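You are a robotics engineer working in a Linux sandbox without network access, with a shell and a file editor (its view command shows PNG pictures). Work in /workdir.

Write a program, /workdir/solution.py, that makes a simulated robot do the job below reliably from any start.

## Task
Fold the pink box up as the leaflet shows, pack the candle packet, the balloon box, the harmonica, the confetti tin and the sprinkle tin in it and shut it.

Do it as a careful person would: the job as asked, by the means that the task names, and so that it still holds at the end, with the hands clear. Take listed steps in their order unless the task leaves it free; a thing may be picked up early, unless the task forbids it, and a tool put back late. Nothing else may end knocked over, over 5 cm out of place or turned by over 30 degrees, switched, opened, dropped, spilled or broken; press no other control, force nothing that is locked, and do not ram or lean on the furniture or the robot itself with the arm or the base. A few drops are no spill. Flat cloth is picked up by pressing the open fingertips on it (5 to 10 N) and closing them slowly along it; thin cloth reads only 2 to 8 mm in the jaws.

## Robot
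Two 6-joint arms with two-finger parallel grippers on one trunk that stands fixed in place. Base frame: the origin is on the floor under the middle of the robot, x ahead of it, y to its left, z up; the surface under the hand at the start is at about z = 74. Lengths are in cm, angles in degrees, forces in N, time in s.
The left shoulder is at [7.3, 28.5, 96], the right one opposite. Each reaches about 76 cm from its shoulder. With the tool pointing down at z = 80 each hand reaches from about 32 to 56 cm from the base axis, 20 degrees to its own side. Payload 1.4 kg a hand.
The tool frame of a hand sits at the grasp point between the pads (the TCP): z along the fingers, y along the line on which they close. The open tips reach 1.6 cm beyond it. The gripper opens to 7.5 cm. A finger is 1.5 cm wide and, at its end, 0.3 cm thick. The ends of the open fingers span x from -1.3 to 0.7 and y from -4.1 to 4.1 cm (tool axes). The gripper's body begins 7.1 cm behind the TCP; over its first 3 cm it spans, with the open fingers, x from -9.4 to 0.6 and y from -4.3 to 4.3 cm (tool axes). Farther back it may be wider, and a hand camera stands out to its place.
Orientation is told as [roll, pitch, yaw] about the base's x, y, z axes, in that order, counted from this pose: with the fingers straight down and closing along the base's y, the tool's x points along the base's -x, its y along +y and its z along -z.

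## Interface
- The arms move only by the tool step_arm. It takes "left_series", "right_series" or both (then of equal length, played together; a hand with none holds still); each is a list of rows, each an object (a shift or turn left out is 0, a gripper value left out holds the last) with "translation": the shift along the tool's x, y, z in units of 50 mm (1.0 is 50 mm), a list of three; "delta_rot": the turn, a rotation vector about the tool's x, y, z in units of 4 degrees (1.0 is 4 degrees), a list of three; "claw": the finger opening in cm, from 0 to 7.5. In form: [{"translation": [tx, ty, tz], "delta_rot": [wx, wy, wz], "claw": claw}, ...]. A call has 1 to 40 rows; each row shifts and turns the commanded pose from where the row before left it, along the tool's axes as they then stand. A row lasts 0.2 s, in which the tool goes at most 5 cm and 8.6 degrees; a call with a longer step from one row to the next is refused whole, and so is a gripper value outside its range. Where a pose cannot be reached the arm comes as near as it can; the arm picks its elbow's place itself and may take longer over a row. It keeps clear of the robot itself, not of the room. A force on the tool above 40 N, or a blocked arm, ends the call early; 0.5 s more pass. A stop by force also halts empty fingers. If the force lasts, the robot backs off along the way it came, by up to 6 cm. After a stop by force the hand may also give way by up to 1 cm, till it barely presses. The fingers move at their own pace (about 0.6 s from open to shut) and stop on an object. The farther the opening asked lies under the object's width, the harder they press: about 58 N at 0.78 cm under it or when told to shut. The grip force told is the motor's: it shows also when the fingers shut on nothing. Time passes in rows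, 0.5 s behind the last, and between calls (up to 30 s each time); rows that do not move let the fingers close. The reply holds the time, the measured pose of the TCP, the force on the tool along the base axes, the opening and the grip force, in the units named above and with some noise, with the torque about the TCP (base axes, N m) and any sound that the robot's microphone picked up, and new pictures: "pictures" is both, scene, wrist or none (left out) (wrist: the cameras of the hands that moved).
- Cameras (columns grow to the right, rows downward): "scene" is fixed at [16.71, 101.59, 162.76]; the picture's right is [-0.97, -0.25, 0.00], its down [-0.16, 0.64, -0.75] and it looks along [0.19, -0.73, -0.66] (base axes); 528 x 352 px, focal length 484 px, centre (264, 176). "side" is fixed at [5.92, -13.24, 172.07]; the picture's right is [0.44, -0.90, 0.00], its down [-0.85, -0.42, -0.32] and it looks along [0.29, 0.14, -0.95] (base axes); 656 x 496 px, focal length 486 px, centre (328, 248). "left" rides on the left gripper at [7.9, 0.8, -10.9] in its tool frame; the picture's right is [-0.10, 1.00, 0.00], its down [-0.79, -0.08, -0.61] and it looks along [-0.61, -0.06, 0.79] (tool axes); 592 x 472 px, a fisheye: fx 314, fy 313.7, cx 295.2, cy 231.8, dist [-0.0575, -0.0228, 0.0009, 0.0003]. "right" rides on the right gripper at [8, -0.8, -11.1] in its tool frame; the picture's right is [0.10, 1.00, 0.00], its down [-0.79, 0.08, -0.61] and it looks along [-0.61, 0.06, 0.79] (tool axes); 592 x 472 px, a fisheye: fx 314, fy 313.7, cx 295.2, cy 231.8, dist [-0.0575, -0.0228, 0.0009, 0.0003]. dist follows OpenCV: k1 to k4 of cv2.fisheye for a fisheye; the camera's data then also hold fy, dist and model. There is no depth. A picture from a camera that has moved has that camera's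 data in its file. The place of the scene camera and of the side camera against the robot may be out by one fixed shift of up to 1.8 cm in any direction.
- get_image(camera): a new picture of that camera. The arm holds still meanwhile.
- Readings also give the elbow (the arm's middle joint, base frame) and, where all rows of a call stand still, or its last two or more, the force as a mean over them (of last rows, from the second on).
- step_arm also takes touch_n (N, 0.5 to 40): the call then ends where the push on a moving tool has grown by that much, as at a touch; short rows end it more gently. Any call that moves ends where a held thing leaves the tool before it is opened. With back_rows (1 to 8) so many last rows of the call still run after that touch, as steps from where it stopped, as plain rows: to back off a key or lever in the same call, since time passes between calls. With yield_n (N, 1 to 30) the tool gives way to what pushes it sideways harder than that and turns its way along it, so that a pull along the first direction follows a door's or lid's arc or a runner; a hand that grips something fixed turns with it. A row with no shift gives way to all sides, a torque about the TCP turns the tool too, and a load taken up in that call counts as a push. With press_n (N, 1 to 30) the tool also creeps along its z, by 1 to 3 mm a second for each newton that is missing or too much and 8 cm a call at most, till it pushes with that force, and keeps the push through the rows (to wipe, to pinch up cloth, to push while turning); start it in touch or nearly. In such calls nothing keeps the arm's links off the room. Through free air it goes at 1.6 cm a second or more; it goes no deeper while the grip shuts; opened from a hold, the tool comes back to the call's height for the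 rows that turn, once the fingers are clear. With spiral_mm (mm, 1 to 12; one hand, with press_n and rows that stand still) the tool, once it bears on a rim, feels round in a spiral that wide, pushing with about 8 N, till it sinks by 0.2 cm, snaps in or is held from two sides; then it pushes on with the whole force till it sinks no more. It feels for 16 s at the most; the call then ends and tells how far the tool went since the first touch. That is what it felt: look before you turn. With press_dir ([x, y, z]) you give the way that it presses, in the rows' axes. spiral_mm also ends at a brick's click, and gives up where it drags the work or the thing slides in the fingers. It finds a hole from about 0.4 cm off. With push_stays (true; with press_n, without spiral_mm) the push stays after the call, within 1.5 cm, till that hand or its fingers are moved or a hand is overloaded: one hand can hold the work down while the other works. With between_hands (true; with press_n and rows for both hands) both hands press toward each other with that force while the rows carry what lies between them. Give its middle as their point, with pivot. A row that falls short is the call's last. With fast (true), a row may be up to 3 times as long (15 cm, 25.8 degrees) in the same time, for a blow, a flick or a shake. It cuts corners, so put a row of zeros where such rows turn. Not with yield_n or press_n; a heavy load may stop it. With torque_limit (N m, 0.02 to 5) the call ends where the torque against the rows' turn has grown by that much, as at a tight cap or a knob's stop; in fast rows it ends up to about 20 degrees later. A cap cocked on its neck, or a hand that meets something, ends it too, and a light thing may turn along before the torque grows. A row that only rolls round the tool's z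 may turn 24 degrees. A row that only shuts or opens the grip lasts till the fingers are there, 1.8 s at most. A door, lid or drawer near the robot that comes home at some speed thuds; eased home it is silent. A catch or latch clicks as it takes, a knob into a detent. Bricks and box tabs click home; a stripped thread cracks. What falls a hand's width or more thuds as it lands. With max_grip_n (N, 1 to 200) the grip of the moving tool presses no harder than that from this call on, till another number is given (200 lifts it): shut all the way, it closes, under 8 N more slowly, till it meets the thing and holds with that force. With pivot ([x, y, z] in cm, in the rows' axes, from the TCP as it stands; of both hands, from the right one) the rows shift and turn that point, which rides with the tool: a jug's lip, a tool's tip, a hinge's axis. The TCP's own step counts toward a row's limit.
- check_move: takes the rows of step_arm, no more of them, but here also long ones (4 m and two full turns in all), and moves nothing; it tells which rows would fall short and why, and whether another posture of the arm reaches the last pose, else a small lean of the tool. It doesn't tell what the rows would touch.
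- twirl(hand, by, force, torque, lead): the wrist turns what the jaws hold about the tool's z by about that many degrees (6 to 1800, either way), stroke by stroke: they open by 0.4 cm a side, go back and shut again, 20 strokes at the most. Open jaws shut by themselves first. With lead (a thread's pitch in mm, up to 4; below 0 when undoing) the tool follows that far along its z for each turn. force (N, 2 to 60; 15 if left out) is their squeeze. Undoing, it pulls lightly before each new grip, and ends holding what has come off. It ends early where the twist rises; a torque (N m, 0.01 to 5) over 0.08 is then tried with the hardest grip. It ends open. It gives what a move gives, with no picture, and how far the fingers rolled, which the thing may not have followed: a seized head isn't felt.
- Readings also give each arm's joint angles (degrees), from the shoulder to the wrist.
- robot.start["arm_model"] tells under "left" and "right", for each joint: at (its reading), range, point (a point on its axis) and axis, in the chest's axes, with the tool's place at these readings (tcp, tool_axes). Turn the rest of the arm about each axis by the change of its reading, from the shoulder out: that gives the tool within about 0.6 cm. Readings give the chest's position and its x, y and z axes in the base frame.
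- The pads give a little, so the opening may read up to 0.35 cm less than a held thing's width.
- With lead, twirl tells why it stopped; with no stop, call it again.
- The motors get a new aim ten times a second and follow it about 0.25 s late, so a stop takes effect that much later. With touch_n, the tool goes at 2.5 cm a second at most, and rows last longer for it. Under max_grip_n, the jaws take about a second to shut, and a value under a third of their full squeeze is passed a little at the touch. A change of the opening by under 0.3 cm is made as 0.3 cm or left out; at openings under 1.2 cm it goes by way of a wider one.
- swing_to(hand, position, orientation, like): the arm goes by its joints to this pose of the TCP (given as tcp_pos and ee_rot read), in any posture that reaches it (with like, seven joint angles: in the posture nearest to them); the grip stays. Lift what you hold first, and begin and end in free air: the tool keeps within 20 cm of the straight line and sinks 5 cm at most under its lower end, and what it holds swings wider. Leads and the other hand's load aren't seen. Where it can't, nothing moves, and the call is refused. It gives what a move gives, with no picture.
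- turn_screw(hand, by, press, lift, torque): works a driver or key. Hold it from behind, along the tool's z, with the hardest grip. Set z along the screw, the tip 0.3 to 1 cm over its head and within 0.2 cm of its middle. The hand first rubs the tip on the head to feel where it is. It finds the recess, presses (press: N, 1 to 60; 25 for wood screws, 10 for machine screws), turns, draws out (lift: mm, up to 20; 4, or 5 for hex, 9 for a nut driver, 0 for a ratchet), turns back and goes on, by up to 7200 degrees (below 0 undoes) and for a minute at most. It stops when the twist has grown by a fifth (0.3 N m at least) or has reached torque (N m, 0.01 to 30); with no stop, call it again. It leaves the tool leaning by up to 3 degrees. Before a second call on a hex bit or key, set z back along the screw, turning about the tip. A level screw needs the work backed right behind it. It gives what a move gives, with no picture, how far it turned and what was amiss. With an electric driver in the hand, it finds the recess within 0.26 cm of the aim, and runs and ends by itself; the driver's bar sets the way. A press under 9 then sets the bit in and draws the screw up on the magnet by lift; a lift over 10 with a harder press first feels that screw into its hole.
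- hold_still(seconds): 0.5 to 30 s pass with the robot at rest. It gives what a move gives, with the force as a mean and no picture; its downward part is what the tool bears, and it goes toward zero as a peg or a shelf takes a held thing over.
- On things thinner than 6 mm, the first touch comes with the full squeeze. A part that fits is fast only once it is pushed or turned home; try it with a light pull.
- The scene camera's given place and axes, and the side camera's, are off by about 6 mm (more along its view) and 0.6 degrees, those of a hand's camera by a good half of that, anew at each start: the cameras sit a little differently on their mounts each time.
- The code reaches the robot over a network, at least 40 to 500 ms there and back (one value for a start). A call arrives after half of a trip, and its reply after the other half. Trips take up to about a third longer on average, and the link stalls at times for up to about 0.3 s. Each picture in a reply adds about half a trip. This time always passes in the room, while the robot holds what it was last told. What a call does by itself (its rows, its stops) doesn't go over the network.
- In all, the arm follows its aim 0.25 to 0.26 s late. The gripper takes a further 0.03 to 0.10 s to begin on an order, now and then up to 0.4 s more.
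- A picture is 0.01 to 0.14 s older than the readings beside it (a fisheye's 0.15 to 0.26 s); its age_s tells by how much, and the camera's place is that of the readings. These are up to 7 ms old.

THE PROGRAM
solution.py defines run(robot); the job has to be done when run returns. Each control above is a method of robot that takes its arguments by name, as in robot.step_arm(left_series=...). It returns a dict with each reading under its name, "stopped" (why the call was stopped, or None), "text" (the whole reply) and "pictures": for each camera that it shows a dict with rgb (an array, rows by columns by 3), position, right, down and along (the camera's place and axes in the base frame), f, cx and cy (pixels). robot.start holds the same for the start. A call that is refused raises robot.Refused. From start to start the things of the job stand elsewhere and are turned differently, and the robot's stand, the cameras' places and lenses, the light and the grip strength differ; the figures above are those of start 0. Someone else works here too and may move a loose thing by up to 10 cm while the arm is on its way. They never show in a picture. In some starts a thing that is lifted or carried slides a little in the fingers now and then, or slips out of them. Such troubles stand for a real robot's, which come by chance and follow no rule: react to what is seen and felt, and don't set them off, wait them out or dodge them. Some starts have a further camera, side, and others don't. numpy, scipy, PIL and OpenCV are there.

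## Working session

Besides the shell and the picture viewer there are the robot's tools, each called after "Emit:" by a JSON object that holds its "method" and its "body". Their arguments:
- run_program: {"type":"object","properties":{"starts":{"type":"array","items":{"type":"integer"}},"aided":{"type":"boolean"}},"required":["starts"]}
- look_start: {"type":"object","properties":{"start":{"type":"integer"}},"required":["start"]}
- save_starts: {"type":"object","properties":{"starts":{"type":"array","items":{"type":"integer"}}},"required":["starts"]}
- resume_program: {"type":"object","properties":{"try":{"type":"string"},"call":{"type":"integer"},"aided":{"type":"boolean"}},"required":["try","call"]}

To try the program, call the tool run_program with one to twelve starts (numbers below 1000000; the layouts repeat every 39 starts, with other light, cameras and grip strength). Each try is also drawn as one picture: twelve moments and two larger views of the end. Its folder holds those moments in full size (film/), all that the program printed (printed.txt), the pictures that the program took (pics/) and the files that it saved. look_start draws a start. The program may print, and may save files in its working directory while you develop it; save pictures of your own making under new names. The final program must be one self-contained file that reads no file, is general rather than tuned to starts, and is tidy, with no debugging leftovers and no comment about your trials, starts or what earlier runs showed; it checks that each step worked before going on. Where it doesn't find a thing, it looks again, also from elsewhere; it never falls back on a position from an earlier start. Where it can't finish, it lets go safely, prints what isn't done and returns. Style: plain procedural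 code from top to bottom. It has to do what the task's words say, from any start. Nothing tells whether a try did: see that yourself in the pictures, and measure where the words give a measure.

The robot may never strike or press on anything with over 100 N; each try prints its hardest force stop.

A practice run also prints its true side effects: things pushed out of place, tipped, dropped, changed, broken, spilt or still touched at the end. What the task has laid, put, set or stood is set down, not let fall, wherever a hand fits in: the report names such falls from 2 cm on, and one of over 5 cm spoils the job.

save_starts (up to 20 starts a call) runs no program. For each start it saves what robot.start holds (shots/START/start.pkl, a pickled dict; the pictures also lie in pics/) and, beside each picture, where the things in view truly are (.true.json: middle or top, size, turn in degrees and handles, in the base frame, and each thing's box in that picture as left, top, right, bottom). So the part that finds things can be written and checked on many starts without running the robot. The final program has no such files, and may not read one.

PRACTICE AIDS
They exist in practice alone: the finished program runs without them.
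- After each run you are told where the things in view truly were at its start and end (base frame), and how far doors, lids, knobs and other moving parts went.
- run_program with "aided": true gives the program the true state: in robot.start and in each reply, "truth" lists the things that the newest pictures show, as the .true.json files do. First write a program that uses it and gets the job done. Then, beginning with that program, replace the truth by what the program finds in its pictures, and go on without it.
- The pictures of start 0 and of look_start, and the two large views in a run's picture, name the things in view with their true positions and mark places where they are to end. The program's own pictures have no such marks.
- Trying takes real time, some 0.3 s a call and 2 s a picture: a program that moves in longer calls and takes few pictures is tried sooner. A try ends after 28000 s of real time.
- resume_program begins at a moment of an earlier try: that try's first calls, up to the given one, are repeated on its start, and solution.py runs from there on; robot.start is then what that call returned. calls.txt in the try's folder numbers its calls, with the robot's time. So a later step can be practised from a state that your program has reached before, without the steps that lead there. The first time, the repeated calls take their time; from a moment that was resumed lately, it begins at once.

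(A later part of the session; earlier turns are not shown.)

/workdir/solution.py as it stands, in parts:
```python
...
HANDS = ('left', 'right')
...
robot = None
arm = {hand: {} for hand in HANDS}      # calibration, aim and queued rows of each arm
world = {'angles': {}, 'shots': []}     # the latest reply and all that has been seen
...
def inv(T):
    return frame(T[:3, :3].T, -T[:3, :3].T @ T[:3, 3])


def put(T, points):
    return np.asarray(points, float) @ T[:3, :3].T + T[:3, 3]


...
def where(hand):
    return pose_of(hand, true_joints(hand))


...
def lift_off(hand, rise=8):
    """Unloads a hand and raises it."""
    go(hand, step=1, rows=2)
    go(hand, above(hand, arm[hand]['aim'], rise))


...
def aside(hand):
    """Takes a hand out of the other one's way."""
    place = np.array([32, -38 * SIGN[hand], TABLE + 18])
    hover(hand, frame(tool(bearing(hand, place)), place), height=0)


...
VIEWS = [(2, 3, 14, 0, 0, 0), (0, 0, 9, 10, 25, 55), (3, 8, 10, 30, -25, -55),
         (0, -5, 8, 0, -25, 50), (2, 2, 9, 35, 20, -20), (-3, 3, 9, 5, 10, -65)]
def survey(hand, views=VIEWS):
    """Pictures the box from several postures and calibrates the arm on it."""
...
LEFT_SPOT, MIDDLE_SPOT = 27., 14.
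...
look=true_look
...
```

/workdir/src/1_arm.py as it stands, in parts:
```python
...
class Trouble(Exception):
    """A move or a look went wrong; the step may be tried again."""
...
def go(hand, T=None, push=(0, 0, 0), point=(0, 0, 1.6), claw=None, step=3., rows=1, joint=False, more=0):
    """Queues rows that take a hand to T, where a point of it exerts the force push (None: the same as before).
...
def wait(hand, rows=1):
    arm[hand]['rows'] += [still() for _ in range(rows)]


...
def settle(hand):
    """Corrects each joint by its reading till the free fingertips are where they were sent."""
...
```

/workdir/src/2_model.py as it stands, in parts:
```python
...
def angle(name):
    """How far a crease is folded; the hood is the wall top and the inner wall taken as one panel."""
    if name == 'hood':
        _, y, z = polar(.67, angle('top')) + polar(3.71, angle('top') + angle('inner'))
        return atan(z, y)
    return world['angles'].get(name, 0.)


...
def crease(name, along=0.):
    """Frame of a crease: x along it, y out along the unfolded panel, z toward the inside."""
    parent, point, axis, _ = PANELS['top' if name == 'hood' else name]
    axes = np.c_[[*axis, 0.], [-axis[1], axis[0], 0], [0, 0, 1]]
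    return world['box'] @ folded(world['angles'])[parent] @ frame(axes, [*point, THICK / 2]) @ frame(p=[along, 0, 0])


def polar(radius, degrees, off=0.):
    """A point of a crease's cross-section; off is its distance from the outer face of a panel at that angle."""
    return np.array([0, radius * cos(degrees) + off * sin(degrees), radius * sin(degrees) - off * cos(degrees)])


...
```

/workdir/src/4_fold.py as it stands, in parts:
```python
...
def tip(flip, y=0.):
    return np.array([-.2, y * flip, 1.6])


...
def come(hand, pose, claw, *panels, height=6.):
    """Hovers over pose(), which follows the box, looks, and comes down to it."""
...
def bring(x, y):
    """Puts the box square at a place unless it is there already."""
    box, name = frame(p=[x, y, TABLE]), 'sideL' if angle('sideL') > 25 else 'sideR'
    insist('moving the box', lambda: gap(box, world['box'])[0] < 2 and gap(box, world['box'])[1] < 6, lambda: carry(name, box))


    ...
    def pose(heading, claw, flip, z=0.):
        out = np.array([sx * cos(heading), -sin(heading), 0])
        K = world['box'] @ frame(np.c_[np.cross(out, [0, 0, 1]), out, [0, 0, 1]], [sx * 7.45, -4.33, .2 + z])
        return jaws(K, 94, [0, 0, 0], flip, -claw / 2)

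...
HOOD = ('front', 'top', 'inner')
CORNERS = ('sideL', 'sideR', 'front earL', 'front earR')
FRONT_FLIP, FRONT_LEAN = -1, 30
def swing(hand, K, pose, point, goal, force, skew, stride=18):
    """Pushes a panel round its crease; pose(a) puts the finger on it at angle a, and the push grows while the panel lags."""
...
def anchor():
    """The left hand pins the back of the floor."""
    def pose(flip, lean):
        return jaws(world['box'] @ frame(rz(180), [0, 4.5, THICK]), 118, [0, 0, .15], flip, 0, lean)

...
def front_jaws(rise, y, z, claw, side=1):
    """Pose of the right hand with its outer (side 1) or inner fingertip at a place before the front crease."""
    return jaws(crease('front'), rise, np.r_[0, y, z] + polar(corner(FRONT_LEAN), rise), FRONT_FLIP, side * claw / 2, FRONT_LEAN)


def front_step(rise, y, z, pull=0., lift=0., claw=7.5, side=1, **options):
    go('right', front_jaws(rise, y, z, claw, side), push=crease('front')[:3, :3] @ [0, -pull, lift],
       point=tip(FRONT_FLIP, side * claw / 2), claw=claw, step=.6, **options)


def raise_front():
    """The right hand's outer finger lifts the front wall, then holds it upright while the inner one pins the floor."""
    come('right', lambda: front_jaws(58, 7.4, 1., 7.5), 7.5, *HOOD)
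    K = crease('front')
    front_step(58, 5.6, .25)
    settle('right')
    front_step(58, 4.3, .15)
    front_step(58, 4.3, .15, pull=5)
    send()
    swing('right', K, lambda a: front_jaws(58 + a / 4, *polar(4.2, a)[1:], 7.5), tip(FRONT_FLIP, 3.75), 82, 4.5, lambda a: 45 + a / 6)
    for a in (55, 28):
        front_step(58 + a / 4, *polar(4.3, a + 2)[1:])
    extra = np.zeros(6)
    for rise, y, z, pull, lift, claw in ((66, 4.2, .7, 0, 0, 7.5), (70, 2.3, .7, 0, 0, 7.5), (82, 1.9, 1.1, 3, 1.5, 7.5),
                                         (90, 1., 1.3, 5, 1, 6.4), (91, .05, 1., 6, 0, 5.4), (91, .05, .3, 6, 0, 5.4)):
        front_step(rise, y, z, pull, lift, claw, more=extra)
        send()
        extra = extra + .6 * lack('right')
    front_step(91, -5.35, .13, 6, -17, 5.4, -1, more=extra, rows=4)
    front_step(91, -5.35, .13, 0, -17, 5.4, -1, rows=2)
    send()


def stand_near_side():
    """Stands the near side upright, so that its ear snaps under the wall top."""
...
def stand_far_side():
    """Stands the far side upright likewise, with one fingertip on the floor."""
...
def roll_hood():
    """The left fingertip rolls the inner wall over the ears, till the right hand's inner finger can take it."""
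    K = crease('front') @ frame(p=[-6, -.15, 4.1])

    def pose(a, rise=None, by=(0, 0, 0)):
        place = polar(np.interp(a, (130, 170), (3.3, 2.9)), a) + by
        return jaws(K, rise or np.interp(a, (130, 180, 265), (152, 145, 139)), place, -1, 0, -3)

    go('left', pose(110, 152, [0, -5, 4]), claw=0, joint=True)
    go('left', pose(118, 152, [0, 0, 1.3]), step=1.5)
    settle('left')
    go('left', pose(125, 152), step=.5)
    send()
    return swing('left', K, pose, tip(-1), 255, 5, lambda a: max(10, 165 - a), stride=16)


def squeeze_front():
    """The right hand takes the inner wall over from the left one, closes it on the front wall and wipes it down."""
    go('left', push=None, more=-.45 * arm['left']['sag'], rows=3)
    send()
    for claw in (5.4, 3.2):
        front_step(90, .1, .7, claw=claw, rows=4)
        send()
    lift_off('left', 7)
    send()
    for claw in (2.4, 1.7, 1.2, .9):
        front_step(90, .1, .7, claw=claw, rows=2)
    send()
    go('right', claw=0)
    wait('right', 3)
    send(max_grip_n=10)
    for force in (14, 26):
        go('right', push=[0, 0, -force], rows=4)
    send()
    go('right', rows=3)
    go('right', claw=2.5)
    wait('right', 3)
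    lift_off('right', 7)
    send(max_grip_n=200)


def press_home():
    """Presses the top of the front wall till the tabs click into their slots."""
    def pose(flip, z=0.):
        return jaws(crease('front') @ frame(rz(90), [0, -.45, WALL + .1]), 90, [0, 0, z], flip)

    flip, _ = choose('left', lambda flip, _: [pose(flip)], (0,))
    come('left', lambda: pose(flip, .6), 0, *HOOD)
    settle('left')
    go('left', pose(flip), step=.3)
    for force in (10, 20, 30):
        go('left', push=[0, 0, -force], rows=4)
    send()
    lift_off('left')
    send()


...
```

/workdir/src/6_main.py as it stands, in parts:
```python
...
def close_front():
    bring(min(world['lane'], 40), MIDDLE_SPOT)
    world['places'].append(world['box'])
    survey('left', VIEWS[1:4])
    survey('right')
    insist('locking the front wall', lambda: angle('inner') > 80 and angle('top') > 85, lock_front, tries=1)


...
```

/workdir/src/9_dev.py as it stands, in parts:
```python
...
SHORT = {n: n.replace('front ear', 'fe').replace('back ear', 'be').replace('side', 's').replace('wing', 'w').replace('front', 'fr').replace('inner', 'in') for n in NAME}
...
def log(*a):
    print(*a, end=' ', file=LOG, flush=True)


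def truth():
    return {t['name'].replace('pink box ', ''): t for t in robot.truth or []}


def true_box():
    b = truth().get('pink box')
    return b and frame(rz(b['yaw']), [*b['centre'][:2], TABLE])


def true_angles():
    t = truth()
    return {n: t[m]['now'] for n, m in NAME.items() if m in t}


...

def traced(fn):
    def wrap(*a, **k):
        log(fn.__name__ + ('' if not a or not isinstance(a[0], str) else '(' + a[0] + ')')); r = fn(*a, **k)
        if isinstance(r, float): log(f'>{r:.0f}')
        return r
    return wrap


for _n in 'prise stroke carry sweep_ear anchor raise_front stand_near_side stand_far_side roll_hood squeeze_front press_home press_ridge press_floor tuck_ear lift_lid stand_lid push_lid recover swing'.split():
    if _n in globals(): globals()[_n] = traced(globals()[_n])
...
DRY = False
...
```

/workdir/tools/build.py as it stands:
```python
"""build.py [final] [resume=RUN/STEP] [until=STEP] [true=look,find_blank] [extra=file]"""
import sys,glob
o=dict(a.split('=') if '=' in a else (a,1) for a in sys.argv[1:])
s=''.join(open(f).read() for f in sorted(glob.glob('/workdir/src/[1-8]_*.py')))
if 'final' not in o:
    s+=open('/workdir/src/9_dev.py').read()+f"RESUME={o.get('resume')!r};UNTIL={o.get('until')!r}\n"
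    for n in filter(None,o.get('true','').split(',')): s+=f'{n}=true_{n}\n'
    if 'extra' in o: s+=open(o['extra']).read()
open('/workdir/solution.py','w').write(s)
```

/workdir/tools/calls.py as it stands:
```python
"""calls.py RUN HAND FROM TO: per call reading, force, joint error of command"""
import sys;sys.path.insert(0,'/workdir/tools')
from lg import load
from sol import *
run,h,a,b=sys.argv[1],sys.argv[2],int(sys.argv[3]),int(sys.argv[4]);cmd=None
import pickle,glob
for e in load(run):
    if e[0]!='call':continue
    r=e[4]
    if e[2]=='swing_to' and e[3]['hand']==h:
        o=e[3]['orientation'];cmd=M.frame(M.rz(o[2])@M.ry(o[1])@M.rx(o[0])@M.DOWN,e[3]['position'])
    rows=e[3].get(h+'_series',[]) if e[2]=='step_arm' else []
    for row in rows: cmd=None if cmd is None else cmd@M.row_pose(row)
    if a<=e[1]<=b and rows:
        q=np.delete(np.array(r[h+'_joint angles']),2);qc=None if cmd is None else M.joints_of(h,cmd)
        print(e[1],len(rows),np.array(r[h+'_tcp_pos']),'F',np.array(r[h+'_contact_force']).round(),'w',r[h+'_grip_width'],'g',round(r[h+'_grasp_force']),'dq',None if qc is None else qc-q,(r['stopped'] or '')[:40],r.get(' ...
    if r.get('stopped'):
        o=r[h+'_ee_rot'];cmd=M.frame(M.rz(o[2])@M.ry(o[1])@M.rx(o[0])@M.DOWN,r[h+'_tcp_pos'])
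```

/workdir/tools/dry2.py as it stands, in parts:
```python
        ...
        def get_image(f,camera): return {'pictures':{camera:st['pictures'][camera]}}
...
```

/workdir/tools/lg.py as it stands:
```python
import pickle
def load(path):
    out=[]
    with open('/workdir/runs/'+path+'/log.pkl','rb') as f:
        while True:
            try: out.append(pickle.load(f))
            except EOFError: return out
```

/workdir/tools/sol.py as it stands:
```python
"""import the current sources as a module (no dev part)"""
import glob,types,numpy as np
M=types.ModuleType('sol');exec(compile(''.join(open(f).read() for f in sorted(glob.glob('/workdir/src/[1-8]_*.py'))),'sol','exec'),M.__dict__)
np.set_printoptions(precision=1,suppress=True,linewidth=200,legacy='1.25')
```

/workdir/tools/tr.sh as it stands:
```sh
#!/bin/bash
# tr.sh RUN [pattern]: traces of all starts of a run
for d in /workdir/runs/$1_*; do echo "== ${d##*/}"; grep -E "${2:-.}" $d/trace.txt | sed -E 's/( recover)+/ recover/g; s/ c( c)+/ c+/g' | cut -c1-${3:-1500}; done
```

Emit:
{"method": "resume_program", "body": {"try": "096_start32", "call": 147, "aided": true}}

```text
start 32: the program ran to its end; ended at 615 s after 85 calls; force stops 0; side effects: none; picture: runs/098_start32/film.png
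truly, at the start (base frame, cm): pink box middle [44.0, 9.8, 74.1], turned 15.0 degrees; candle packet middle [54.3, -30.5, 74.8], turned 23.0 degrees; pink box inside top [44.0, 9.9, 74.3], turned 15.0 degrees; balloon box middle [54.0, -11.6, 74.9], turned -99.0 degrees; harmonica middle [36.4, -12.3, 74.8], turned 165.0 degrees; confetti tin middle [40.0, -21.0, 74.8], turned 108.0 degrees; sprinkle tin middle [51.5, -20.6, 74.9], turned 158.0 degrees; pink box left side middle [32.8, 6.7, 74.1], turned to 0.0 degrees (shut 90.0, open 0.0); pink box left back ear middle [30.6, 14.9, 74.1], turned to 0.0 degrees (shut 90.0, open 0.0); pink box left front ear middle [35.1, -1.7, 74.1], turned to 0.0 degrees (shut 90.0, open 0.0); pink box back wall middle [41.7, 18.1, 74.1], turned to -0.0 degrees (shut 90.0, open 0.0); pink box left lid wing middle [29.3, 23.3, 74.1], turned to 0.0 degrees (shut 90.0, open 0.0); pink box front wall middle [46.3, 1.4, 74.1], turned to -0.0 degrees (shut 90.0, open 0.0); pink box lid middle [39.6, 25.9, 74.1], turned to -0.0 degrees (shut 90.0, open 0.0); pink box wall top middle [46.9, -0.8, 74.1], turned to -0.0 degrees (shut 90.0, open 0.0); pink box inner wall middle [47.5, -2.9, 74.1], turned to 0.0 degrees (shut 90.0, open 0.0)
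truly, at the end (base frame, cm): pink box middle [40.0, 13.1, 74.2], turned 4.0 degrees; candle packet middle [54.3, -30.5, 74.8], turned 23.0 degrees; pink box inside top [40.0, 13.2, 74.3], turned 4.0 degrees; balloon box middle [54.0, -11.6, 74.9], turned -99.0 degrees; harmonica middle [36.4, -12.3, 74.8], turned 165.0 degrees; confetti tin middle [40.0, -21.0, 74.8], turned 108.0 degrees; sprinkle tin middle [51.5, -20.6, 74.9], turned 158.0 degrees; pink box inner wall middle [40.5, 4.9, 79.4], turned to 21.3 degrees (shut 90.0, open 0.0); pink box wall top middle [40.6, 3.9, 77.4], turned to 51.2 degrees (shut 90.0, open 0.0); pink box right front ear middle [49.1, 6.4, 77.0], turned to 68.7 degrees (shut 90.0, open 0.0); pink box left front ear middle [31.7, 5.3, 77.0], turned to 69.2 degrees (shut 90.0, open 0.0); pink box front wall middle [40.5, 5.1, 75.6], turned to 48.7 degrees (shut 90.0, open 0.0); pink box right side middle [50.6, 13.7, 75.8], turned to 59.4 degrees (shut 90.0, open 0.0); pink box left side middle [29.3, 12.4, 75.8], turned to 58.0 degrees (shut 90.0, open 0.0); pink box right back ear middle [50.0, 22.3, 75.8], turned to 0.3 degrees (shut 90.0, open 0.0); pink box back wall middle [39.4, 21.7, 74.2], turned to -0.0 degrees (shut 90.0, open 0.0)
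truly, parts that move: pink box left side turns from 90 (shut) to 0 (open) degrees: 0 at the start, 0 to 89.8 on the way, 58 at the end; pink box left back ear turns from 90 (shut) to 0 (open) degrees: 0 at the start, 0 to 0 on the way, 0 at the end; pink box left front ear turns from 90 (shut) to 0 (open) degrees: 0 at the start, 0 to 111.4 on the way, 69.2 at the end; pink box back wall turns from 90 (shut) to 0 (open) degrees: -0 at the start, -0.1 to -0 on the way, -0 at the end; pink box left lid wing turns from 90 (shut) to 0 (open) degrees: 0 at the start, 0 to 0 on the way, 0 at the end; pink box front wall turns from 90 (shut) to 0 (open) degrees: -0 at the start, -0 to 91.6 on the way, 48.7 at the end; pink box lid turns from 90 (shut) to 0 (open) degrees: -0 at the start, -0 to 0.1 on the way, 0 at the end; pink box wall top turns from 90 (shut) to 0 (open) degrees: -0 at the start, -0 to 96.9 on the way, 51.2 at the end
FAILED in close_front 228 locking the front wall
```

```bash
cd /workdir && tools/tr.sh 098 "CLOSE" 1300 ; python tools/calls.py 098_start32 right 191 228 | sed 's/dq None//';  python tools/calls.py 098_start32 left 191 228 | sed 's/dq None//'
```

```text
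== 098_start32
CLOSE_FRONT 147: carry(sideL) [149 sL=54 @41,26/-2] [152 sL=56 @41,14/0] c+ anchor [174 fr=0 top? in? @41,14/0] raise_front [177 fr=0 top=50 in=1 @41,14/0] swing(right) >97 stand_near_side [195 fr=88 top=49 in=2 sL=53 sR=54 feL=106 feR=106 @41,14/0] stand_far_side [201 fr=88 top=49 in=2 sL=81 sR=54 feL=93 feR=106 @41,14/0] [205 fr=88 top=49 in=2 sL=79 sR=76 feL=94 feR=95 @41,14/0] roll_hood swing(left) { locking the front wall: row 1 (row 1: the arm would meet the other arm; short by 0.5 cm an } recover 
191 2 [40.2  9.3 76.9] F [-1. -7.  2.] w 5.45 g 3   
192 3 [40.4  9.3 76.1] F [-2. -6.  4.] w 5.45 g 2   
193 8 [40.3  8.6 75.3] F [ 2.  2. 16.] w 5.45 g 3   
227 10 [37.3  4.9 78.5] F [-2. -4.  0.] w 6.96 g 1   
194 35 [29.  18.7 83. ] F [-0. -0.  0.] w 4.55 g 0   
196 5 [29.5 19.  77.1] F [ 0. -1.  1.] w 4.55 g 0   
197 2 [29.6 19.  77.1] F [ 0. -0. -2.] w 4.55 g 0   
198 2 [29.6 19.1 77.2] F [ 0.  0. -1.] w 4.55 g 0   
199 20 [30.3 19.  82.2] F [ 1.  1. -0.] w 3.98 g 0   
200 19 [50.  17.3 83.1] F [-2.  1.  0.] w 7.48 g 0   
202 5 [50.2 17.3 77.1] F [-0.  1.  1.] w 7.48 g 0   
203 13 [48.5 17.5 75.7] F [ 4.  1. 15.] w 4.36 g 4   
204 14 [50.  17.5 84. ] F [ 0.  0. -1.] w 7.5 g 0   
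206 25 [46.4 10.4 83.1] F [ 0. -0.  0.] w 0.0 g 39   
207 2 [46.5 10.6 83.4] F [ 1.  0. -0.] w 0.0 g 39   
208 2 [46.7 10.6 83.5] F [ 1. -1.  0.] w 0.0 g 38   
209 5 [46.6 11.  82. ] F [-3. -0.  2.] w 0.0 g 39   
210 5 [46.7 11.4 81.4] F [-1. -1.  4.] w 0.0 g 39   
211 5 [46.7 11.8 80.8] F [-2. -1.  6.] w 0.0 g 38   
212 5 [46.6 11.6 80.5] F [-3.  0.  7.] w 0.0 g 39   
213 5 [46.6 11.7 80.4] F [-0.  0.  9.] w 0.0 g 39   
214 5 [46.6 11.6 80.1] F [1. 0. 8.] w 0.0 g 38   
215 5 [46.6 11.6 79.8] F [-0.  0.  9.] w 0.0 g 38   
216 5 [46.5 11.5 79.5] F [-1.  2. 10.] w 0.0 g 38   
217 5 [46.6 11.5 79.2] F [-0.  3. 10.] w 0.0 g 38   
218 5 [46.5 11.5 79. ] F [-1.  3. 11.] w 0.0 g 38   
219 5 [46.5 11.4 78.7] F [-0.  4. 11.] w 0.0 g 39   
220 5 [46.5 11.  77.7] F [-0.  6. 10.] w 0.0 g 38   
221 5 [46.5 10.5 78. ] F [-1. 10.  7.] w 0.0 g 39   
222 5 [46.5 10.1 77.9] F [-2. 10.  5.] w 0.0 g 38   
223 5 [46.5  9.3 78. ] F [-2.  8.  4.] w 0.0 g 38   
224 5 [46.5  9.3 78. ] F [-0.  9.  4.] w 0.0 g 39   
225 10 [46.5  8.8 78.7] F [-1.  8.  5.] w 1.5 g 0   
```

```bash
cd /workdir && grep -n "def push_hood" -A14 dev/fold.py | cut -c1-260; grep -E "^\[" runs/070_start35/printed.txt | cut -c1-170 | tail -16; cat runs/073_start35/printed.txt | cut -c1-250 | head
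```

```text
253:def push_hood(h='left',x=6.,f=-1,l=-3):
254-    K=crease('front')@frame(p=np.array([-x,-.15,4.1]));E=lambda a:np.interp(a,(130,180,265),(152,145,139))
255-    spot=lambda a:polar(np.interp(a,(130,170),(3.3,2.9)),a)
256-    go(h,jaws(K,152,spot(110)+[0,-5,4],f,0,l),claw=0,joint=True);go(h,jaws(K,152,spot(118)+[0,0,1.3],f,0,l),step=1.5);send(pictures='wrist');settle(h)
257-    go(h,jaws(K,152,spot(125),f,0,l),step=.5);send()
258-    swing(h,K,lambda a:jaws(K,E(a),spot(a),f,0,l),tip(f),255,5,lambda a:max(10,165-a),ROLL,stride=16)
259-    send_pics(h)
260-
261-
262-def stroke(n,flip,peak,h='left',N=24,d=3.,most=34):
263-    W=WIDTH[n];K=hinge(n);th=ang(n);o=W*np.sin(np.radians(th));w=min(7.5,W+d+.7)
264-    def P(e,w,z=.07,N=N,lat=0,**k): go(h,jaws(K,e,[0,-d,z],flip,-w/2),push=K[:3,:3]@[0,-lat,-N],point=tip(flip,-w/2),claw=w,**k)
265-    def touch(a):
266-        v=polar(W,a)[1:]+[d-.3,-.27];D=np.linalg.norm(v)
267-        return np.degrees(np.arctan2(v[1],v[0])-np.arcsin(min(o/D,1))),np.sqrt(max(D*D-o*o,0))-.15
[132>135 r3.2 F2.5 front=86 top=51 inner=10 sideL=77 sideR=77 fearL=93 fearR=93 w0.0 g35 b0.4,0.4,0.1/1/0] []
[151>150 r3.2 F4.7 front=87 top=52 inner=16 sideL=77 sideR=77 fearL=94 fearR=94 w0.0 g36 b0.4,0.4,0.1/1/0] []
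[166>155 r3.1 F4.9 front=87 top=54 inner=19 sideL=78 sideR=78 fearL=94 fearR=94 w0.0 g36 b0.4,0.4,0.1/1/0] []
[171>159 r3.1 F5.7 front=86 top=57 inner=18 sideL=79 sideR=79 fearL=94 fearR=94 w0.0 g35 b0.4,0.4,0.1/1/0] []
[175>164 r3.1 F6.8 front=86 top=60 inner=20 sideL=80 sideR=80 fearL=95 fearR=94 w0.0 g35 b0.4,0.4,0.1/1/0] []
[180>174 r3.0 F7.6 front=86 top=61 inner=29 sideL=81 sideR=81 fearL=94 fearR=94 w0.0 g36 b0.4,0.4,0.1/1/0] []
[190>180 r3.0 F8.1 front=86 top=62 inner=34 sideL=82 sideR=82 fearL=94 fearR=94 w0.0 g35 b0.4,0.4,0.1/1/0] []
[196>186 r3.0 F8.9 front=86 top=64 inner=39 sideL=83 sideR=83 fearL=94 fearR=93 w0.0 g35 b0.4,0.4,0.1/1/0] []
[202>215 r3.1 F9.7 front=86 top=82 inner=50 sideL=87 sideR=87 fearL=89 fearR? w0.0 g36 b0.4,0.4,0.1/1/0] []
[231>216 r2.7 F9.0 front=86 top=82 inner=50 sideL=88 sideR=87 fearL=89 fearR? w0.0 g36 b0.4,0.4,0.1/1/0] []
[232>218 r2.6 F10.0 front=86 top=83 inner=49 sideL=88 sideR=88 fearL=89 fearR? w0.0 g36 b0.4,0.3,0.1/1/0] []
[234>219 r2.6 F11.0 front=86 top=84 inner=49 sideL=88 sideR=88 fearL=89 fearR? w0.0 g36 b0.4,0.3,0.1/1/0] []
[235>223 r2.4 F12.0 front=87 top=84 inner=50 sideL=88 sideR=88 fearL=89 fearR? w0.0 g36 b0.5,0.2,0.1/-0/0] []
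[239>230 r2.1 F12.8 front=87 top=85 inner=52 sideL=88 sideR=88 fearL=89 fearR? w0.0 g36 b0.5,0.1,0.1/-0/0] []
[246>252 r1.7 F13.3 front=87 top=85 inner=60 sideL=88 sideR=88 fearL=89 fearR? w0.0 g35 b0.6,-0.2,0.1/-2/0] []
[less front=87 top=85 inner=60 sideL=88 sideR=88 fearL=89 fearR? w0.0 g36 b0.4,0.4,0.1/1/0] 
[unload front=87 top=85 inner=56 sideL=88 sideR=88 fearL=89 fearR? w5.4 g1 b0.6,0.3,0.2/-0/0] [-0.32  0.29  0.81] [-2. -3. -0.] []
(slip)[3.2 front=87 top=88 inner=57 sideL=89 sideR=89 fearL=89 fearR? w3.1 g4 b0.7,0.3,0.2/-2/0] [-0.2   0.33  0.7 ] [-1. -0. -0.] []
[off front=87 top=88 inner=57 sideL=89 sideR=89 fearL=89 fearR? w0.0 g35 b0.7,0.3,0.2/-1/0] 
(slip)[2.4 front=88 top=89 inner=70 sideL=89 sideR=89 fearL=89 fearR? w2.2 g4 b0.3,0.4,0.2/1/0] [-0.11  0.12  0.84] [-1. -3. -1.] []
(slip)[1.7 front=89 top=76 inner=93 sideL=88 sideR=88 fearL=89 fearR? w1.6 g9 b0.2,0.6,0.3/1/1] [-0.07 -0.08  0.95] [-0. -1. -1.] []
(slip)[1.2 front=90 top=71 inner=106 sideL=88 sideR=88 fearL=90 fearR? w1.1 g7 b0.2,0.7,0.2/1/1] [-0.04 -0.18  0.87] [-1. -2. -1.] []
(slip)[0.9 front=90 top=72 inner=109 sideL=88 sideR=88 fearL=90 fearR? w0.8 g53 b-0.0,0.3,0.2/1/0] [0.11 0.14 0.77] [ 1. -1. -0.] []
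[0.6 front=90 top=72 inner=109 sideL=88 sideR=88 fearL=90 fearR? w0.9 g26 b-0.0,0.2,0.2/1/0] [0.12 0.13 0.75] [-1. -1. -0.] []
[full front=90 top=70 inner=110 sideL=88 sideR=88 fearL=90 fearR? w0.8 g53 b-0.1,0.0,0.2/1/0] time_s: 720.8
```

```bash
cd /workdir && python - <<'E'
p='src/9_dev.py';s=open(p).read()
s=s.replace('''def traced(fn):
    def wrap(*a, **k):
        log(fn.__name__ + ('' if not a or not isinstance(a[0], str) else '(' + a[0] + ')')); r = fn(*a, **k)
        if isinstance(r, float): log(f'>{r:.0f}')
        return r
    return wrap
''','''WATCHING = []
def traced(fn):
    def wrap(*a, **k):
        log(fn.__name__ + ('' if not a or not isinstance(a[0], str) else '(' + a[0] + ')'))
        on = fn.__name__ in WATCH
        if on: WATCHING.append(fn.__name__)
        try: r = fn(*a, **k)
        finally:
            if on: WATCHING.pop()
        if isinstance(r, float): log(f'>{r:.0f}')
        return r
    wrap.__name__ = fn.__name__
    return wrap


_send = send
def send(*a, **k):
    hands = [h for h in HANDS if arm[h]['rows']]
    if not (WATCHING and hands) or DRY: return _send(*a, **k)
    _send(*a, **k); h = hands[0]; robot.get_image(camera=SPY or h); t = true_angles(); b = truth().get('pink box'); n = world['now']
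    B = world['gauge'] @ true_box() if b else world['box']
    log(f"\\n  <{robot.n}", *[f"{SHORT[k]}={t[k]:.0f}" for k in SHOW if k in t], '' if not b else '@%.1f,%.1f/%.0f t%d' % (*b['centre'][:2], b['yaw'], b['tilt']),
        h[0], put(inv(B) @ where(h), [0, 0, 1.6]), 'F', -np.round(B[:3, :3].T @ n[h + '_contact_force']), 'w%.1f>' % n[h + '_grip_width'])
''')
s=s.replace("for _n in 'prise stroke","for _n in 'shut_lid prise stroke")
open(p,'w').write(s)
p='tools/build.py';s=open(p).read()
s=s.replace("""UNTIL={o.get('until')!r}\\n\"""","""UNTIL={o.get('until')!r};WATCH={o.get('watch','').split(',')!r};SPY={o.get('spy')!r};SHOW={o.get('show','front,top,inner,sideL,sideR').replace('_',' ').split(',')!r}\\n\"""")
open(p,'w').write(s)
p='src/4_fold.py';s=open(p).read()
s=s.replace("return swing('left', K, pose, tip(-1), 255, 5,","return swing('left', K, pose, tip(-1), 222, 5,")
open(p,'w').write(s)
E
cat > dev/fine.py <<'E'
def placed():
    bring(min(world['lane'], 40), MIDDLE_SPOT)
    world['places'].append(world['box'])
    survey('left', VIEWS[1:4])
    survey('right')
def held():
    anchor(); raise_front(); lift_off('left')
def stood():
    stand_near_side(); stand_far_side(); look('left', *HOOD, *CORNERS)
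def rolled(): roll_hood()
def squeezed(): squeeze_front(); aside('right')
def close_front(): press_home(); look('left', *HOOD, *CORNERS)
STEPS = [prepare, raise_sides, fold_front_ears, crease_hood, placed, held, stood, rolled, squeezed, close_front, crease_lid, raise_back, shut]
E
python tools/build.py true=look,find_blank resume=096_start32/crease_hood extra=dev/fine.py watch=roll_hood,squeeze_front,press_home until=close_front; tail -15 solution.py | head -4
```

```text
look=true_look
find_blank=true_find_blank
def placed():
    bring(min(world['lane'], 40), MIDDLE_SPOT)
```

Emit:
{"method": "resume_program", "body": {"try": "096_start32", "call": 147, "aided": true}}

```text
start 32: the program ran to its end; ended at 641 s after 108 calls; force stops 0; side effects: none; picture: runs/099_start32/film.png
truly, at the start (base frame, cm): pink box middle [44.0, 9.8, 74.1], turned 15.0 degrees; candle packet middle [54.3, -30.5, 74.8], turned 23.0 degrees; pink box inside top [44.0, 9.9, 74.3], turned 15.0 degrees; balloon box middle [54.0, -11.6, 74.9], turned -99.0 degrees; harmonica middle [36.4, -12.3, 74.8], turned 165.0 degrees; confetti tin middle [40.0, -21.0, 74.8], turned 108.0 degrees; sprinkle tin middle [51.5, -20.6, 74.9], turned 158.0 degrees; pink box left side middle [32.8, 6.7, 74.1], turned to 0.0 degrees (shut 90.0, open 0.0); pink box left back ear middle [30.6, 14.9, 74.1], turned to 0.0 degrees (shut 90.0, open 0.0); pink box left front ear middle [35.1, -1.7, 74.1], turned to 0.0 degrees (shut 90.0, open 0.0); pink box back wall middle [41.7, 18.1, 74.1], turned to -0.0 degrees (shut 90.0, open 0.0); pink box left lid wing middle [29.3, 23.3, 74.1], turned to 0.0 degrees (shut 90.0, open 0.0); pink box front wall middle [46.3, 1.4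, 74.1], turned to -0.0 degrees (shut 90.0, open 0.0); pink box lid middle [39.6, 25.9, 74.1], turned to -0.0 degrees (shut 90.0, open 0.0); pink box wall top middle [46.9, -0.8, 74.1], turned to -0.0 degrees (shut 90.0, open 0.0); pink box inner wall middle [47.5, -2.9, 74.1], turned to 0.0 degrees (shut 90.0, open 0.0)
truly, at the end (base frame, cm): pink box middle [43.8, 3.3, 74.2], turned 8.0 degrees; candle packet middle [54.3, -30.5, 74.8], turned 23.0 degrees; pink box inside top [43.7, 3.5, 74.3], turned 8.0 degrees; balloon box middle [54.0, -11.6, 74.9], turned -99.0 degrees; harmonica middle [36.4, -12.3, 74.8], turned 165.0 degrees; confetti tin middle [40.0, -21.0, 74.8], turned 108.0 degrees; sprinkle tin middle [51.5, -20.6, 74.9], turned 158.0 degrees; pink box inner wall middle [44.8, -4.0, 78.8], turned to 56.2 degrees (shut 90.0, open 0.0); pink box wall top middle [45.1, -5.7, 77.5], turned to 43.7 degrees (shut 90.0, open 0.0); pink box front wall middle [44.9, -4.5, 75.7], turned to 50.2 degrees (shut 90.0, open 0.0); pink box left front ear middle [36.7, -4.7, 76.8], turned to 74.9 degrees (shut 90.0, open 0.0); pink box right front ear middle [52.8, -2.4, 76.8], turned to 74.4 degrees (shut 90.0, open 0.0); pink box left side middle [33.5, 1.8, 76.0], turned to 68.7 degrees (shut 90.0, open 0.0); pink box right side middle [54.0, 4.8, 76.0], turned to 69.0 degrees (shut 90.0, open 0.0); pink box back wall middle [42.5, 11.9, 74.2], turned to -0.0 degrees (shut 90.0, open 0.0); pink box left back ear middle [32.3, 10.3, 76.0], turned to 0.0 degrees (shut 90.0, open 0.0)
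truly, parts that move: pink box left side turns from 90 (shut) to 0 (open) degrees: 0 at the start, 0 to 89.8 on the way, 68.7 at the end; pink box left back ear turns from 90 (shut) to 0 (open) degrees: 0 at the start, 0 to 0 on the way, 0 at the end; pink box left front ear turns from 90 (shut) to 0 (open) degrees: 0 at the start, 0 to 105.4 on the way, 74.9 at the end; pink box back wall turns from 90 (shut) to 0 (open) degrees: -0 at the start, -0.2 to 1.3 on the way, -0 at the end; pink box left lid wing turns from 90 (shut) to 0 (open) degrees: 0 at the start, 0 to 0 on the way, 0 at the end; pink box front wall turns from 90 (shut) to 0 (open) degrees: -0 at the start, -0 to 91.1 on the way, 50.2 at the end; pink box lid turns from 90 (shut) to 0 (open) degrees: -0 at the start, -0 to 0.1 on the way, 0 at the end; pink box wall top turns from 90 (shut) to 0 (open) degrees: -0 at the start, -0 to 96.3 on the way, 43.7 at the end
FAILED in close_front 253 the left hand cannot reach its aim
```

```bash
cd /workdir && cut -c1-260 runs/099_start32/trace.txt
```

```text
PLACED 147: carry(sideL) [149 sL=54 @41,26/-2] [152 sL=56 @41,14/0] c c c c c c c c 
HELD 172: anchor [174 fr=0 top? in? @41,14/0] raise_front [177 fr=0 top=50 in=1 @41,14/0] swing(right) >92 
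STOOD 194: stand_near_side [196 fr=88 top=49 in=2 sL=53 sR=54 feL=105 feR=105 @41,14/0] stand_far_side [201 fr=88 top=49 in=2 sL=81 sR=54 feL=92 feR=105 @41,14/0] [205 fr=88 top=50 in=2 sL=80 sR=76 feL=93 feR=95 @41,14/0] 
ROLLED 205: roll_hood 
  <207 fr=88 top=50 in=2 sL=79 sR=76 @41.0,14.1/0 t0 l [ 5.8 -4.8  8.4] F [-1. -0. -1.] w0.0> 
  <209 fr=88 top=50 in=2 sL=78 sR=76 @41.0,14.1/0 t0 l [ 5.6 -4.6  7. ] F [ 2.  1. -2.] w0.0> swing(left) 
  <211 fr=87 top=51 in=8 sL=77 sR=77 @41.0,14.1/0 t0 l [ 5.6 -4.3  6.6] F [ 1. -0. -4.] w0.0> 
  <213 fr=88 top=51 in=18 sL=78 sR=78 @41.0,14.1/0 t0 l [ 5.6 -3.7  5.7] F [ 2.  1. -7.] w0.0> 
  <215 fr=88 top=54 in=17 sL=78 sR=78 @41.0,14.1/0 t0 l [ 5.7 -3.9  5.4] F [ 2. -1. -7.] w0.0> 
  <217 fr=88 top=58 in=17 sL=79 sR=79 @41.0,14.1/0 t0 l [ 5.7 -3.8  5.2] F [ 0.  0. -6.] w0.0> 
  <219 fr=88 top=61 in=18 sL=81 sR=81 @41.0,14.1/0 t0 l [ 5.7 -3.8  4.9] F [ 1. -1. -8.] w0.0> 
  <221 fr=88 top=64 in=23 sL=82 sR=82 @41.0,14.1/0 t0 l [ 5.6 -3.7  4.5] F [ 0. -2. -9.] w0.0> 
  <223 fr=88 top=67 in=27 sL=83 sR=83 @41.0,14.1/0 t0 l [ 5.6 -3.7  4.2] F [  2.  -3. -10.] w0.0> 
  <225 fr=88 top=70 in=27 sL=84 sR=84 @41.0,14.1/0 t0 l [ 5.6 -3.8  4. ] F [  1.  -4. -10.] w0.0> 
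  <227 fr=88 top=72 in=32 sL=85 sR=86 @41.0,14.1/0 t0 l [ 5.6 -3.9  3.7] F [  1.  -4. -10.] w0.0> 
  <229 fr=88 top=96 in=33 sL=90 sR=90 @41.0,14.1/0 t0 l [ 5.6 -4.2  2.4] F [ 2. -4. -9.] w0.0> >219 >219 
SQUEEZED 229: squeeze_front 
  <231 fr=88 top=96 in=28 sL=90 sR=90 @41.0,14.1/0 t0 l [ 5.6 -4.3  2.8] F [ 1. -1. -3.] w0.0> 
  <233 fr=88 top=96 in=28 sL=90 sR=90 @41.0,14.1/0 t0 r [ 0.  -4.3  0.8] F [-0. -0.  1.] w5.4> <STOP 234 stopped in row 5 (right hand): the held thing left the tool; the comma> 
  <236 fr=88 top=94 in=49 sL=89 sR=89 @41.1,14.3/0 t1 r [-0.3 -5.4  0.7] F [0. 0. 1.] w3.1> 
  <238 fr=88 top=94 in=49 sL=89 sR=89 @41.1,14.3/0 t1 l [ 5.6 -3.9  9.5] F [ 0. -0. -0.] w0.0> 
  <240 fr=90 top=70 in=107 sL=88 sR=88 @41.0,14.5/0 t2 r [-0.1 -6.4  1. ] F [-0. -2.  1.] w1.1> 
  <242 fr=90 top=70 in=107 sL=88 sR=88 @41.0,14.5/0 t2 r [-0.1 -6.4  1. ] F [-1. -1.  1.] w1.0> 
  <244 fr=90 top=70 in=108 sL=88 sR=88 @40.7,14.2/0 t0 r [-0.8 -7.1 -0.2] F [  1.   0. -26.] w1.0> 
  <246 fr=88 top=67 in=88 sL=86 sR=86 @40.6,13.0/0 t12 r [-0.1 -5.6  7.4] F [ 0. -0.  1.] w2.5> <thud> 
CLOSE_FRONT 247: press_home 
  <249 top=44 in=56 sL=69 sR=69 @43.8,3.3/8 t0 l [-2.3  5.3 13.4] F [-1.  1. -0.] w0.0> [250 fr? top=44 in=56 @44,3/8] 
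  <252 fr=50 top=44 in=56 sL=69 sR=69 @43.8,3.3/8 t0 l [ 0.  -6.  10.8] F [ 1. -3.  0.] w0.0> [253 fr=50 top=44 in=56 @44,3/8] 
FAILED the left hand cannot reach its aim ['    ~~~~^^^^^^^^^^^^^^^^^^^^^^^^^^^^^^^^^^^^^^^^^^', '    go(hand, shift(pose(), [0, 0, 1]))', '  File "solution.py", line 291, in go'] recover 
```

```bash
cd /workdir && python - <<'E'
p='src/4_fold.py';s=open(p).read()
old=s[s.index("    go('right', claw=0)\n    wait('right', 3)\n    send(max_grip_n=10)"):s.index("def press_home")]
new='''    go('right', claw=0)
    wait('right', 3)
    send(max_grip_n=45)
    go('right', push=[0, 0, -26], rows=5)
    for grip in (45, 32, 24, 18, 13, 10):
        go('right', push=None, claw=0, rows=2)
        send(max_grip_n=grip)
    go('right', rows=3)
    go('right', claw=2.5)
    wait('right', 3)
    send(max_grip_n=200)
    lift_off('right', 7)
    send()


'''
s=s.replace(old,new)
open(p,'w').write(s)
E
python tools/build.py true=look,find_blank resume=099_start32/rolled extra=dev/fine.py watch=squeeze_front,press_home until=close_front
```

```text
(no output)
```

Emit:
{"method": "resume_program", "body": {"try": "099_start32", "call": 229, "aided": true}}

```text
start 32: the program ran to its end; ended at 664 s after 46 calls; force stops 0; side effects: none; picture: runs/100_start32/film.png
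truly, at the start (base frame, cm): pink box middle [44.0, 9.8, 74.1], turned 15.0 degrees; candle packet middle [54.3, -30.5, 74.8], turned 23.0 degrees; pink box inside top [44.0, 9.9, 74.3], turned 15.0 degrees; balloon box middle [54.0, -11.6, 74.9], turned -99.0 degrees; harmonica middle [36.4, -12.3, 74.8], turned 165.0 degrees; confetti tin middle [40.0, -21.0, 74.8], turned 108.0 degrees; sprinkle tin middle [51.5, -20.6, 74.9], turned 158.0 degrees; pink box left side middle [32.8, 6.7, 74.1], turned to 0.0 degrees (shut 90.0, open 0.0); pink box left back ear middle [30.6, 14.9, 74.1], turned to 0.0 degrees (shut 90.0, open 0.0); pink box left front ear middle [35.1, -1.7, 74.1], turned to 0.0 degrees (shut 90.0, open 0.0); pink box back wall middle [41.7, 18.1, 74.1], turned to -0.0 degrees (shut 90.0, open 0.0); pink box left lid wing middle [29.3, 23.3, 74.1], turned to 0.0 degrees (shut 90.0, open 0.0); pink box front wall middle [46.3, 1.4, 74.1], turned to -0.0 degrees (shut 90.0, open 0.0); pink box lid middle [39.6, 25.9, 74.1], turned to -0.0 degrees (shut 90.0, open 0.0); pink box wall top middle [46.9, -0.8, 74.1], turned to -0.0 degrees (shut 90.0, open 0.0); pink box inner wall middle [47.5, -2.9, 74.1], turned to 0.0 degrees (shut 90.0, open 0.0)
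truly, at the end (base frame, cm): pink box middle [40.8, 14.2, 74.2], turned 0.0 degrees; candle packet middle [54.3, -30.5, 74.8], turned 23.0 degrees; pink box inside top [40.8, 14.3, 74.3], turned 0.0 degrees; balloon box middle [54.0, -11.6, 74.9], turned -99.0 degrees; harmonica middle [36.4, -12.3, 74.8], turned 165.0 degrees; confetti tin middle [40.0, -21.0, 74.8], turned 108.0 degrees; sprinkle tin middle [51.5, -20.6, 74.9], turned 158.0 degrees; pink box wall top middle [40.8, 7.8, 78.0], turned to 90.8 degrees (shut 90.0, open 0.0); pink box inner wall middle [40.8, 8.2, 76.1], turned to 88.1 degrees (shut 90.0, open 0.0); pink box front wall middle [40.8, 7.5, 76.1], turned to 89.2 degrees (shut 90.0, open 0.0); pink box right front ear middle [48.0, 7.8, 76.1], turned to 89.5 degrees (shut 90.0, open 0.0); pink box left side middle [31.1, 14.2, 76.1], turned to 89.0 degrees (shut 90.0, open 0.0); pink box right side middle [50.5, 14.1, 76.1], turned to 89.0 degrees (shut 90.0, open 0.0); pink box back wall middle [40.8, 22.8, 74.2], turned to -0.0 degrees (shut 90.0, open 0.0); pink box left back ear middle [31.1, 22.8, 76.1], turned to 0.0 degrees (shut 90.0, open 0.0); pink box right back ear middle [50.5, 22.7, 76.1], turned to 0.3 degrees (shut 90.0, open 0.0)
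truly, parts that move: pink box left side turns from 90 (shut) to 0 (open) degrees: 0 at the start, 0 to 89.8 on the way, 89 at the end; pink box left back ear turns from 90 (shut) to 0 (open) degrees: 0 at the start, 0 to 0 on the way, 0 at the end; pink box left front ear turns from 90 (shut) to 0 (open) degrees: 0 at the start, 0 to 105.4 on the way, 89.5 at the end; pink box back wall turns from 90 (shut) to 0 (open) degrees: -0 at the start, -0.4 to 1.2 on the way, -0 at the end; pink box left lid wing turns from 90 (shut) to 0 (open) degrees: 0 at the start, 0 to 0 on the way, 0 at the end; pink box front wall turns from 90 (shut) to 0 (open) degrees: -0 at the start, -0 to 91.1 on the way, 89.2 at the end; pink box lid turns from 90 (shut) to 0 (open) degrees: -0 at the start, -0 to 0.1 on the way, 0 at the end; pink box wall top turns from 90 (shut) to 0 (open) degrees: -0 at the start, -0 to 96.3 on the way, 90.8 at the end
end 275 {'sL': 89, 'feL': 90, 'beL': 0, 'fr': 89, 'top': 91, 'in': 88, 'back': 0, 'lid': 0, 'wL': 0, 'sR': 89, 'feR': 90, 'beR': 0, 'wR': 0}
```

```bash
cd /workdir && cut -c1-200 runs/100_start32/trace.txt | tail -22
```

```text
  <231 fr=88 top=96 in=28 sL=90 sR=90 @41.0,14.1/0 t0 l [ 5.6 -4.3  2.8] F [ 1.  0. -4.] w0.0> 
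  <233 fr=88 top=96 in=28 sL=90 sR=90 @41.0,14.1/0 t0 r [ 0.  -4.3  0.8] F [-1. -0.  1.] w5.4> <STOP 234 stopped in row 5 (right hand): the held thing left the tool; the comma> 
  <236 fr=88 top=92 in=51 sL=89 sR=89 @41.0,14.4/0 t0 r [-0.2 -5.5  0.8] F [-0. -1.  1.] w3.1> 
  <238 fr=88 top=92 in=51 sL=89 sR=89 @41.0,14.4/0 t0 l [ 5.6 -4.1  9.3] F [-1. -0.  1.] w0.0> 
  <240 fr=90 top=70 in=107 sL=88 sR=88 @41.0,14.4/0 t2 r [-0.2 -6.4  1. ] F [-1. -1.  1.] w1.1> 
  <242 fr=90 top=71 in=110 sL=88 sR=88 @41.0,14.4/0 t0 r [-0.2 -6.4  1. ] F [-1. -1.  1.] w0.8> 
  <244 fr=90 top=71 in=109 sL=88 sR=88 @40.6,14.1/0 t0 r [-0.7 -7.2 -0.1] F [  1.   1. -25.] w0.8> 
  <246 fr=90 top=72 in=108 sL=88 sR=88 @40.6,14.1/0 t0 r [-0.7 -7.2 -0.1] F [  1.  -1. -25.] w0.9> 
  <248 fr=90 top=73 in=108 sL=88 sR=88 @40.6,14.1/0 t0 r [-0.7 -7.2 -0.1] F [  1.  -1. -26.] w0.9> 
  <250 fr=90 top=73 in=107 sL=88 sR=88 @40.6,14.1/0 t0 r [-0.7 -7.2 -0.1] F [  2.  -1. -25.] w0.9> 
  <252 fr=90 top=74 in=106 sL=88 sR=88 @40.6,14.1/0 t0 r [-0.7 -7.2 -0.1] F [  0.  -0. -26.] w0.9> 
  <254 fr=90 top=75 in=106 sL=88 sR=88 @40.6,14.1/0 t0 r [-0.7 -7.2 -0.1] F [  0.  -0. -26.] w0.9> 
  <256 fr=90 top=74 in=105 sL=88 sR=88 @40.8,14.2/0 t0 r [-0.  -6.4  0.9] F [-0.  0.  1.] w2.5> 
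  <258 fr=90 top=74 in=105 sL=88 sR=88 @40.8,14.2/0 t0 r [-0.  -6.6  7.7] F [-1. -0.  0.] w2.5> 
CLOSE_FRONT 259: press_home 
  <261 fr=90 top=74 in=105 sL=88 sR=88 @40.8,14.2/0 t0 l [-0.1 -6.  13.3] F [-0.  0.  0.] w0.0> [262 fr=90 top=74 in=105 @41,14/0] 
  <264 fr=90 top=74 in=105 sL=88 sR=88 @40.8,14.2/0 t0 l [-0.1 -6.1  4.6] F [-1. -1. -1.] w0.0> 
  <266 fr=90 top=74 in=105 sL=88 sR=88 @40.8,14.2/0 t0 l [-0.3 -5.9  4.6] F [ 1. -1. -0.] w0.0> 
  <268 fr=90 top=74 in=105 sL=88 sR=88 @40.8,14.2/0 t0 l [-0.1 -6.   4.6] F [ 1. -2.  0.] w0.0> 
  <270 fr=90 top=74 in=105 sL=88 sR=88 @40.8,14.2/0 t0 l [ 0.1 -6.   4.6] F [ 2. -2.  0.] w0.0> <click, click> 
  <272 fr=90 top=91 in=88 sL=89 sR=89 @40.8,14.2/0 t0 l [-0.4 -5.9  3.2] F [  1.   1. -29.] w0.0> 
  <274 fr=89 top=91 in=88 sL=89 sR=89 @40.8,14.2/0 t0 l [-0.  -5.8 11.6] F [-0.  1.  1.] w0.0> [275 fr=89 top=91 in=88 sL=89 sR=89 feL=90 feR=90 @41,14/0] 
```

```bash
cd /workdir && python - <<'E'
p='src/4_fold.py';s=open(p).read()
s=s.replace("for grip in (45, 32, 24, 18, 13, 10):","for grip in (45, 24, 14, 9, 6):")
s=s.replace("""    go('right', claw=2.5)
    wait('right', 3)
    send(max_grip_n=200)
""","""    go('right', claw=7.5, step=1, rows=6)
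    wait('right', 2)
    send(max_grip_n=200)
""")
old=s[s.index("    come('right', lambda: front_jaws(58, 7.4, 1., 7.5), 7.5, *HOOD)"):s.index("    extra = np.zeros(6)\n")]
new='''    come('right', lambda: front_jaws(58, 7.4, 1., 7.5), 7.5, *HOOD)
    if angle('front') < 35:
        front_step(58, 5.6, .25)
        settle('right')
        front_step(58, 4.3, .15)
        front_step(58, 4.3, .15, pull=5)
        send()
        swing('right', crease('front'), lambda a: front_jaws(58 + a / 4, *polar(4.2, a)[1:], 7.5), tip(FRONT_FLIP, 3.75),
              82, 4.5, lambda a: 45 + a / 6)
        for a in (55, 28):
            front_step(58 + a / 4, *polar(4.3, a + 2)[1:])
'''
s=s.replace(old,new)
s=s.replace("""    come('left', lambda: pose(flip, .6), 0, *HOOD)
    settle('left')
""","""    come('left', lambda: pose(flip, .6), 0, *HOOD)
    if angle('front') < 80:
        raise Trouble('the tabs have not caught')
    settle('left')
""")
open(p,'w').write(s)
p='src/6_main.py';s=open(p).read()
s=s.replace("lock_front, tries=1)","lock_front, tries=3)")
open(p,'w').write(s)
E
python tools/build.py true=look,find_blank resume=100_start32/close_front extra=dev/fine.py watch=shut_lid show=back,lid,flap,wingL,wingR,back_earL
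```

```text
(no output)
```

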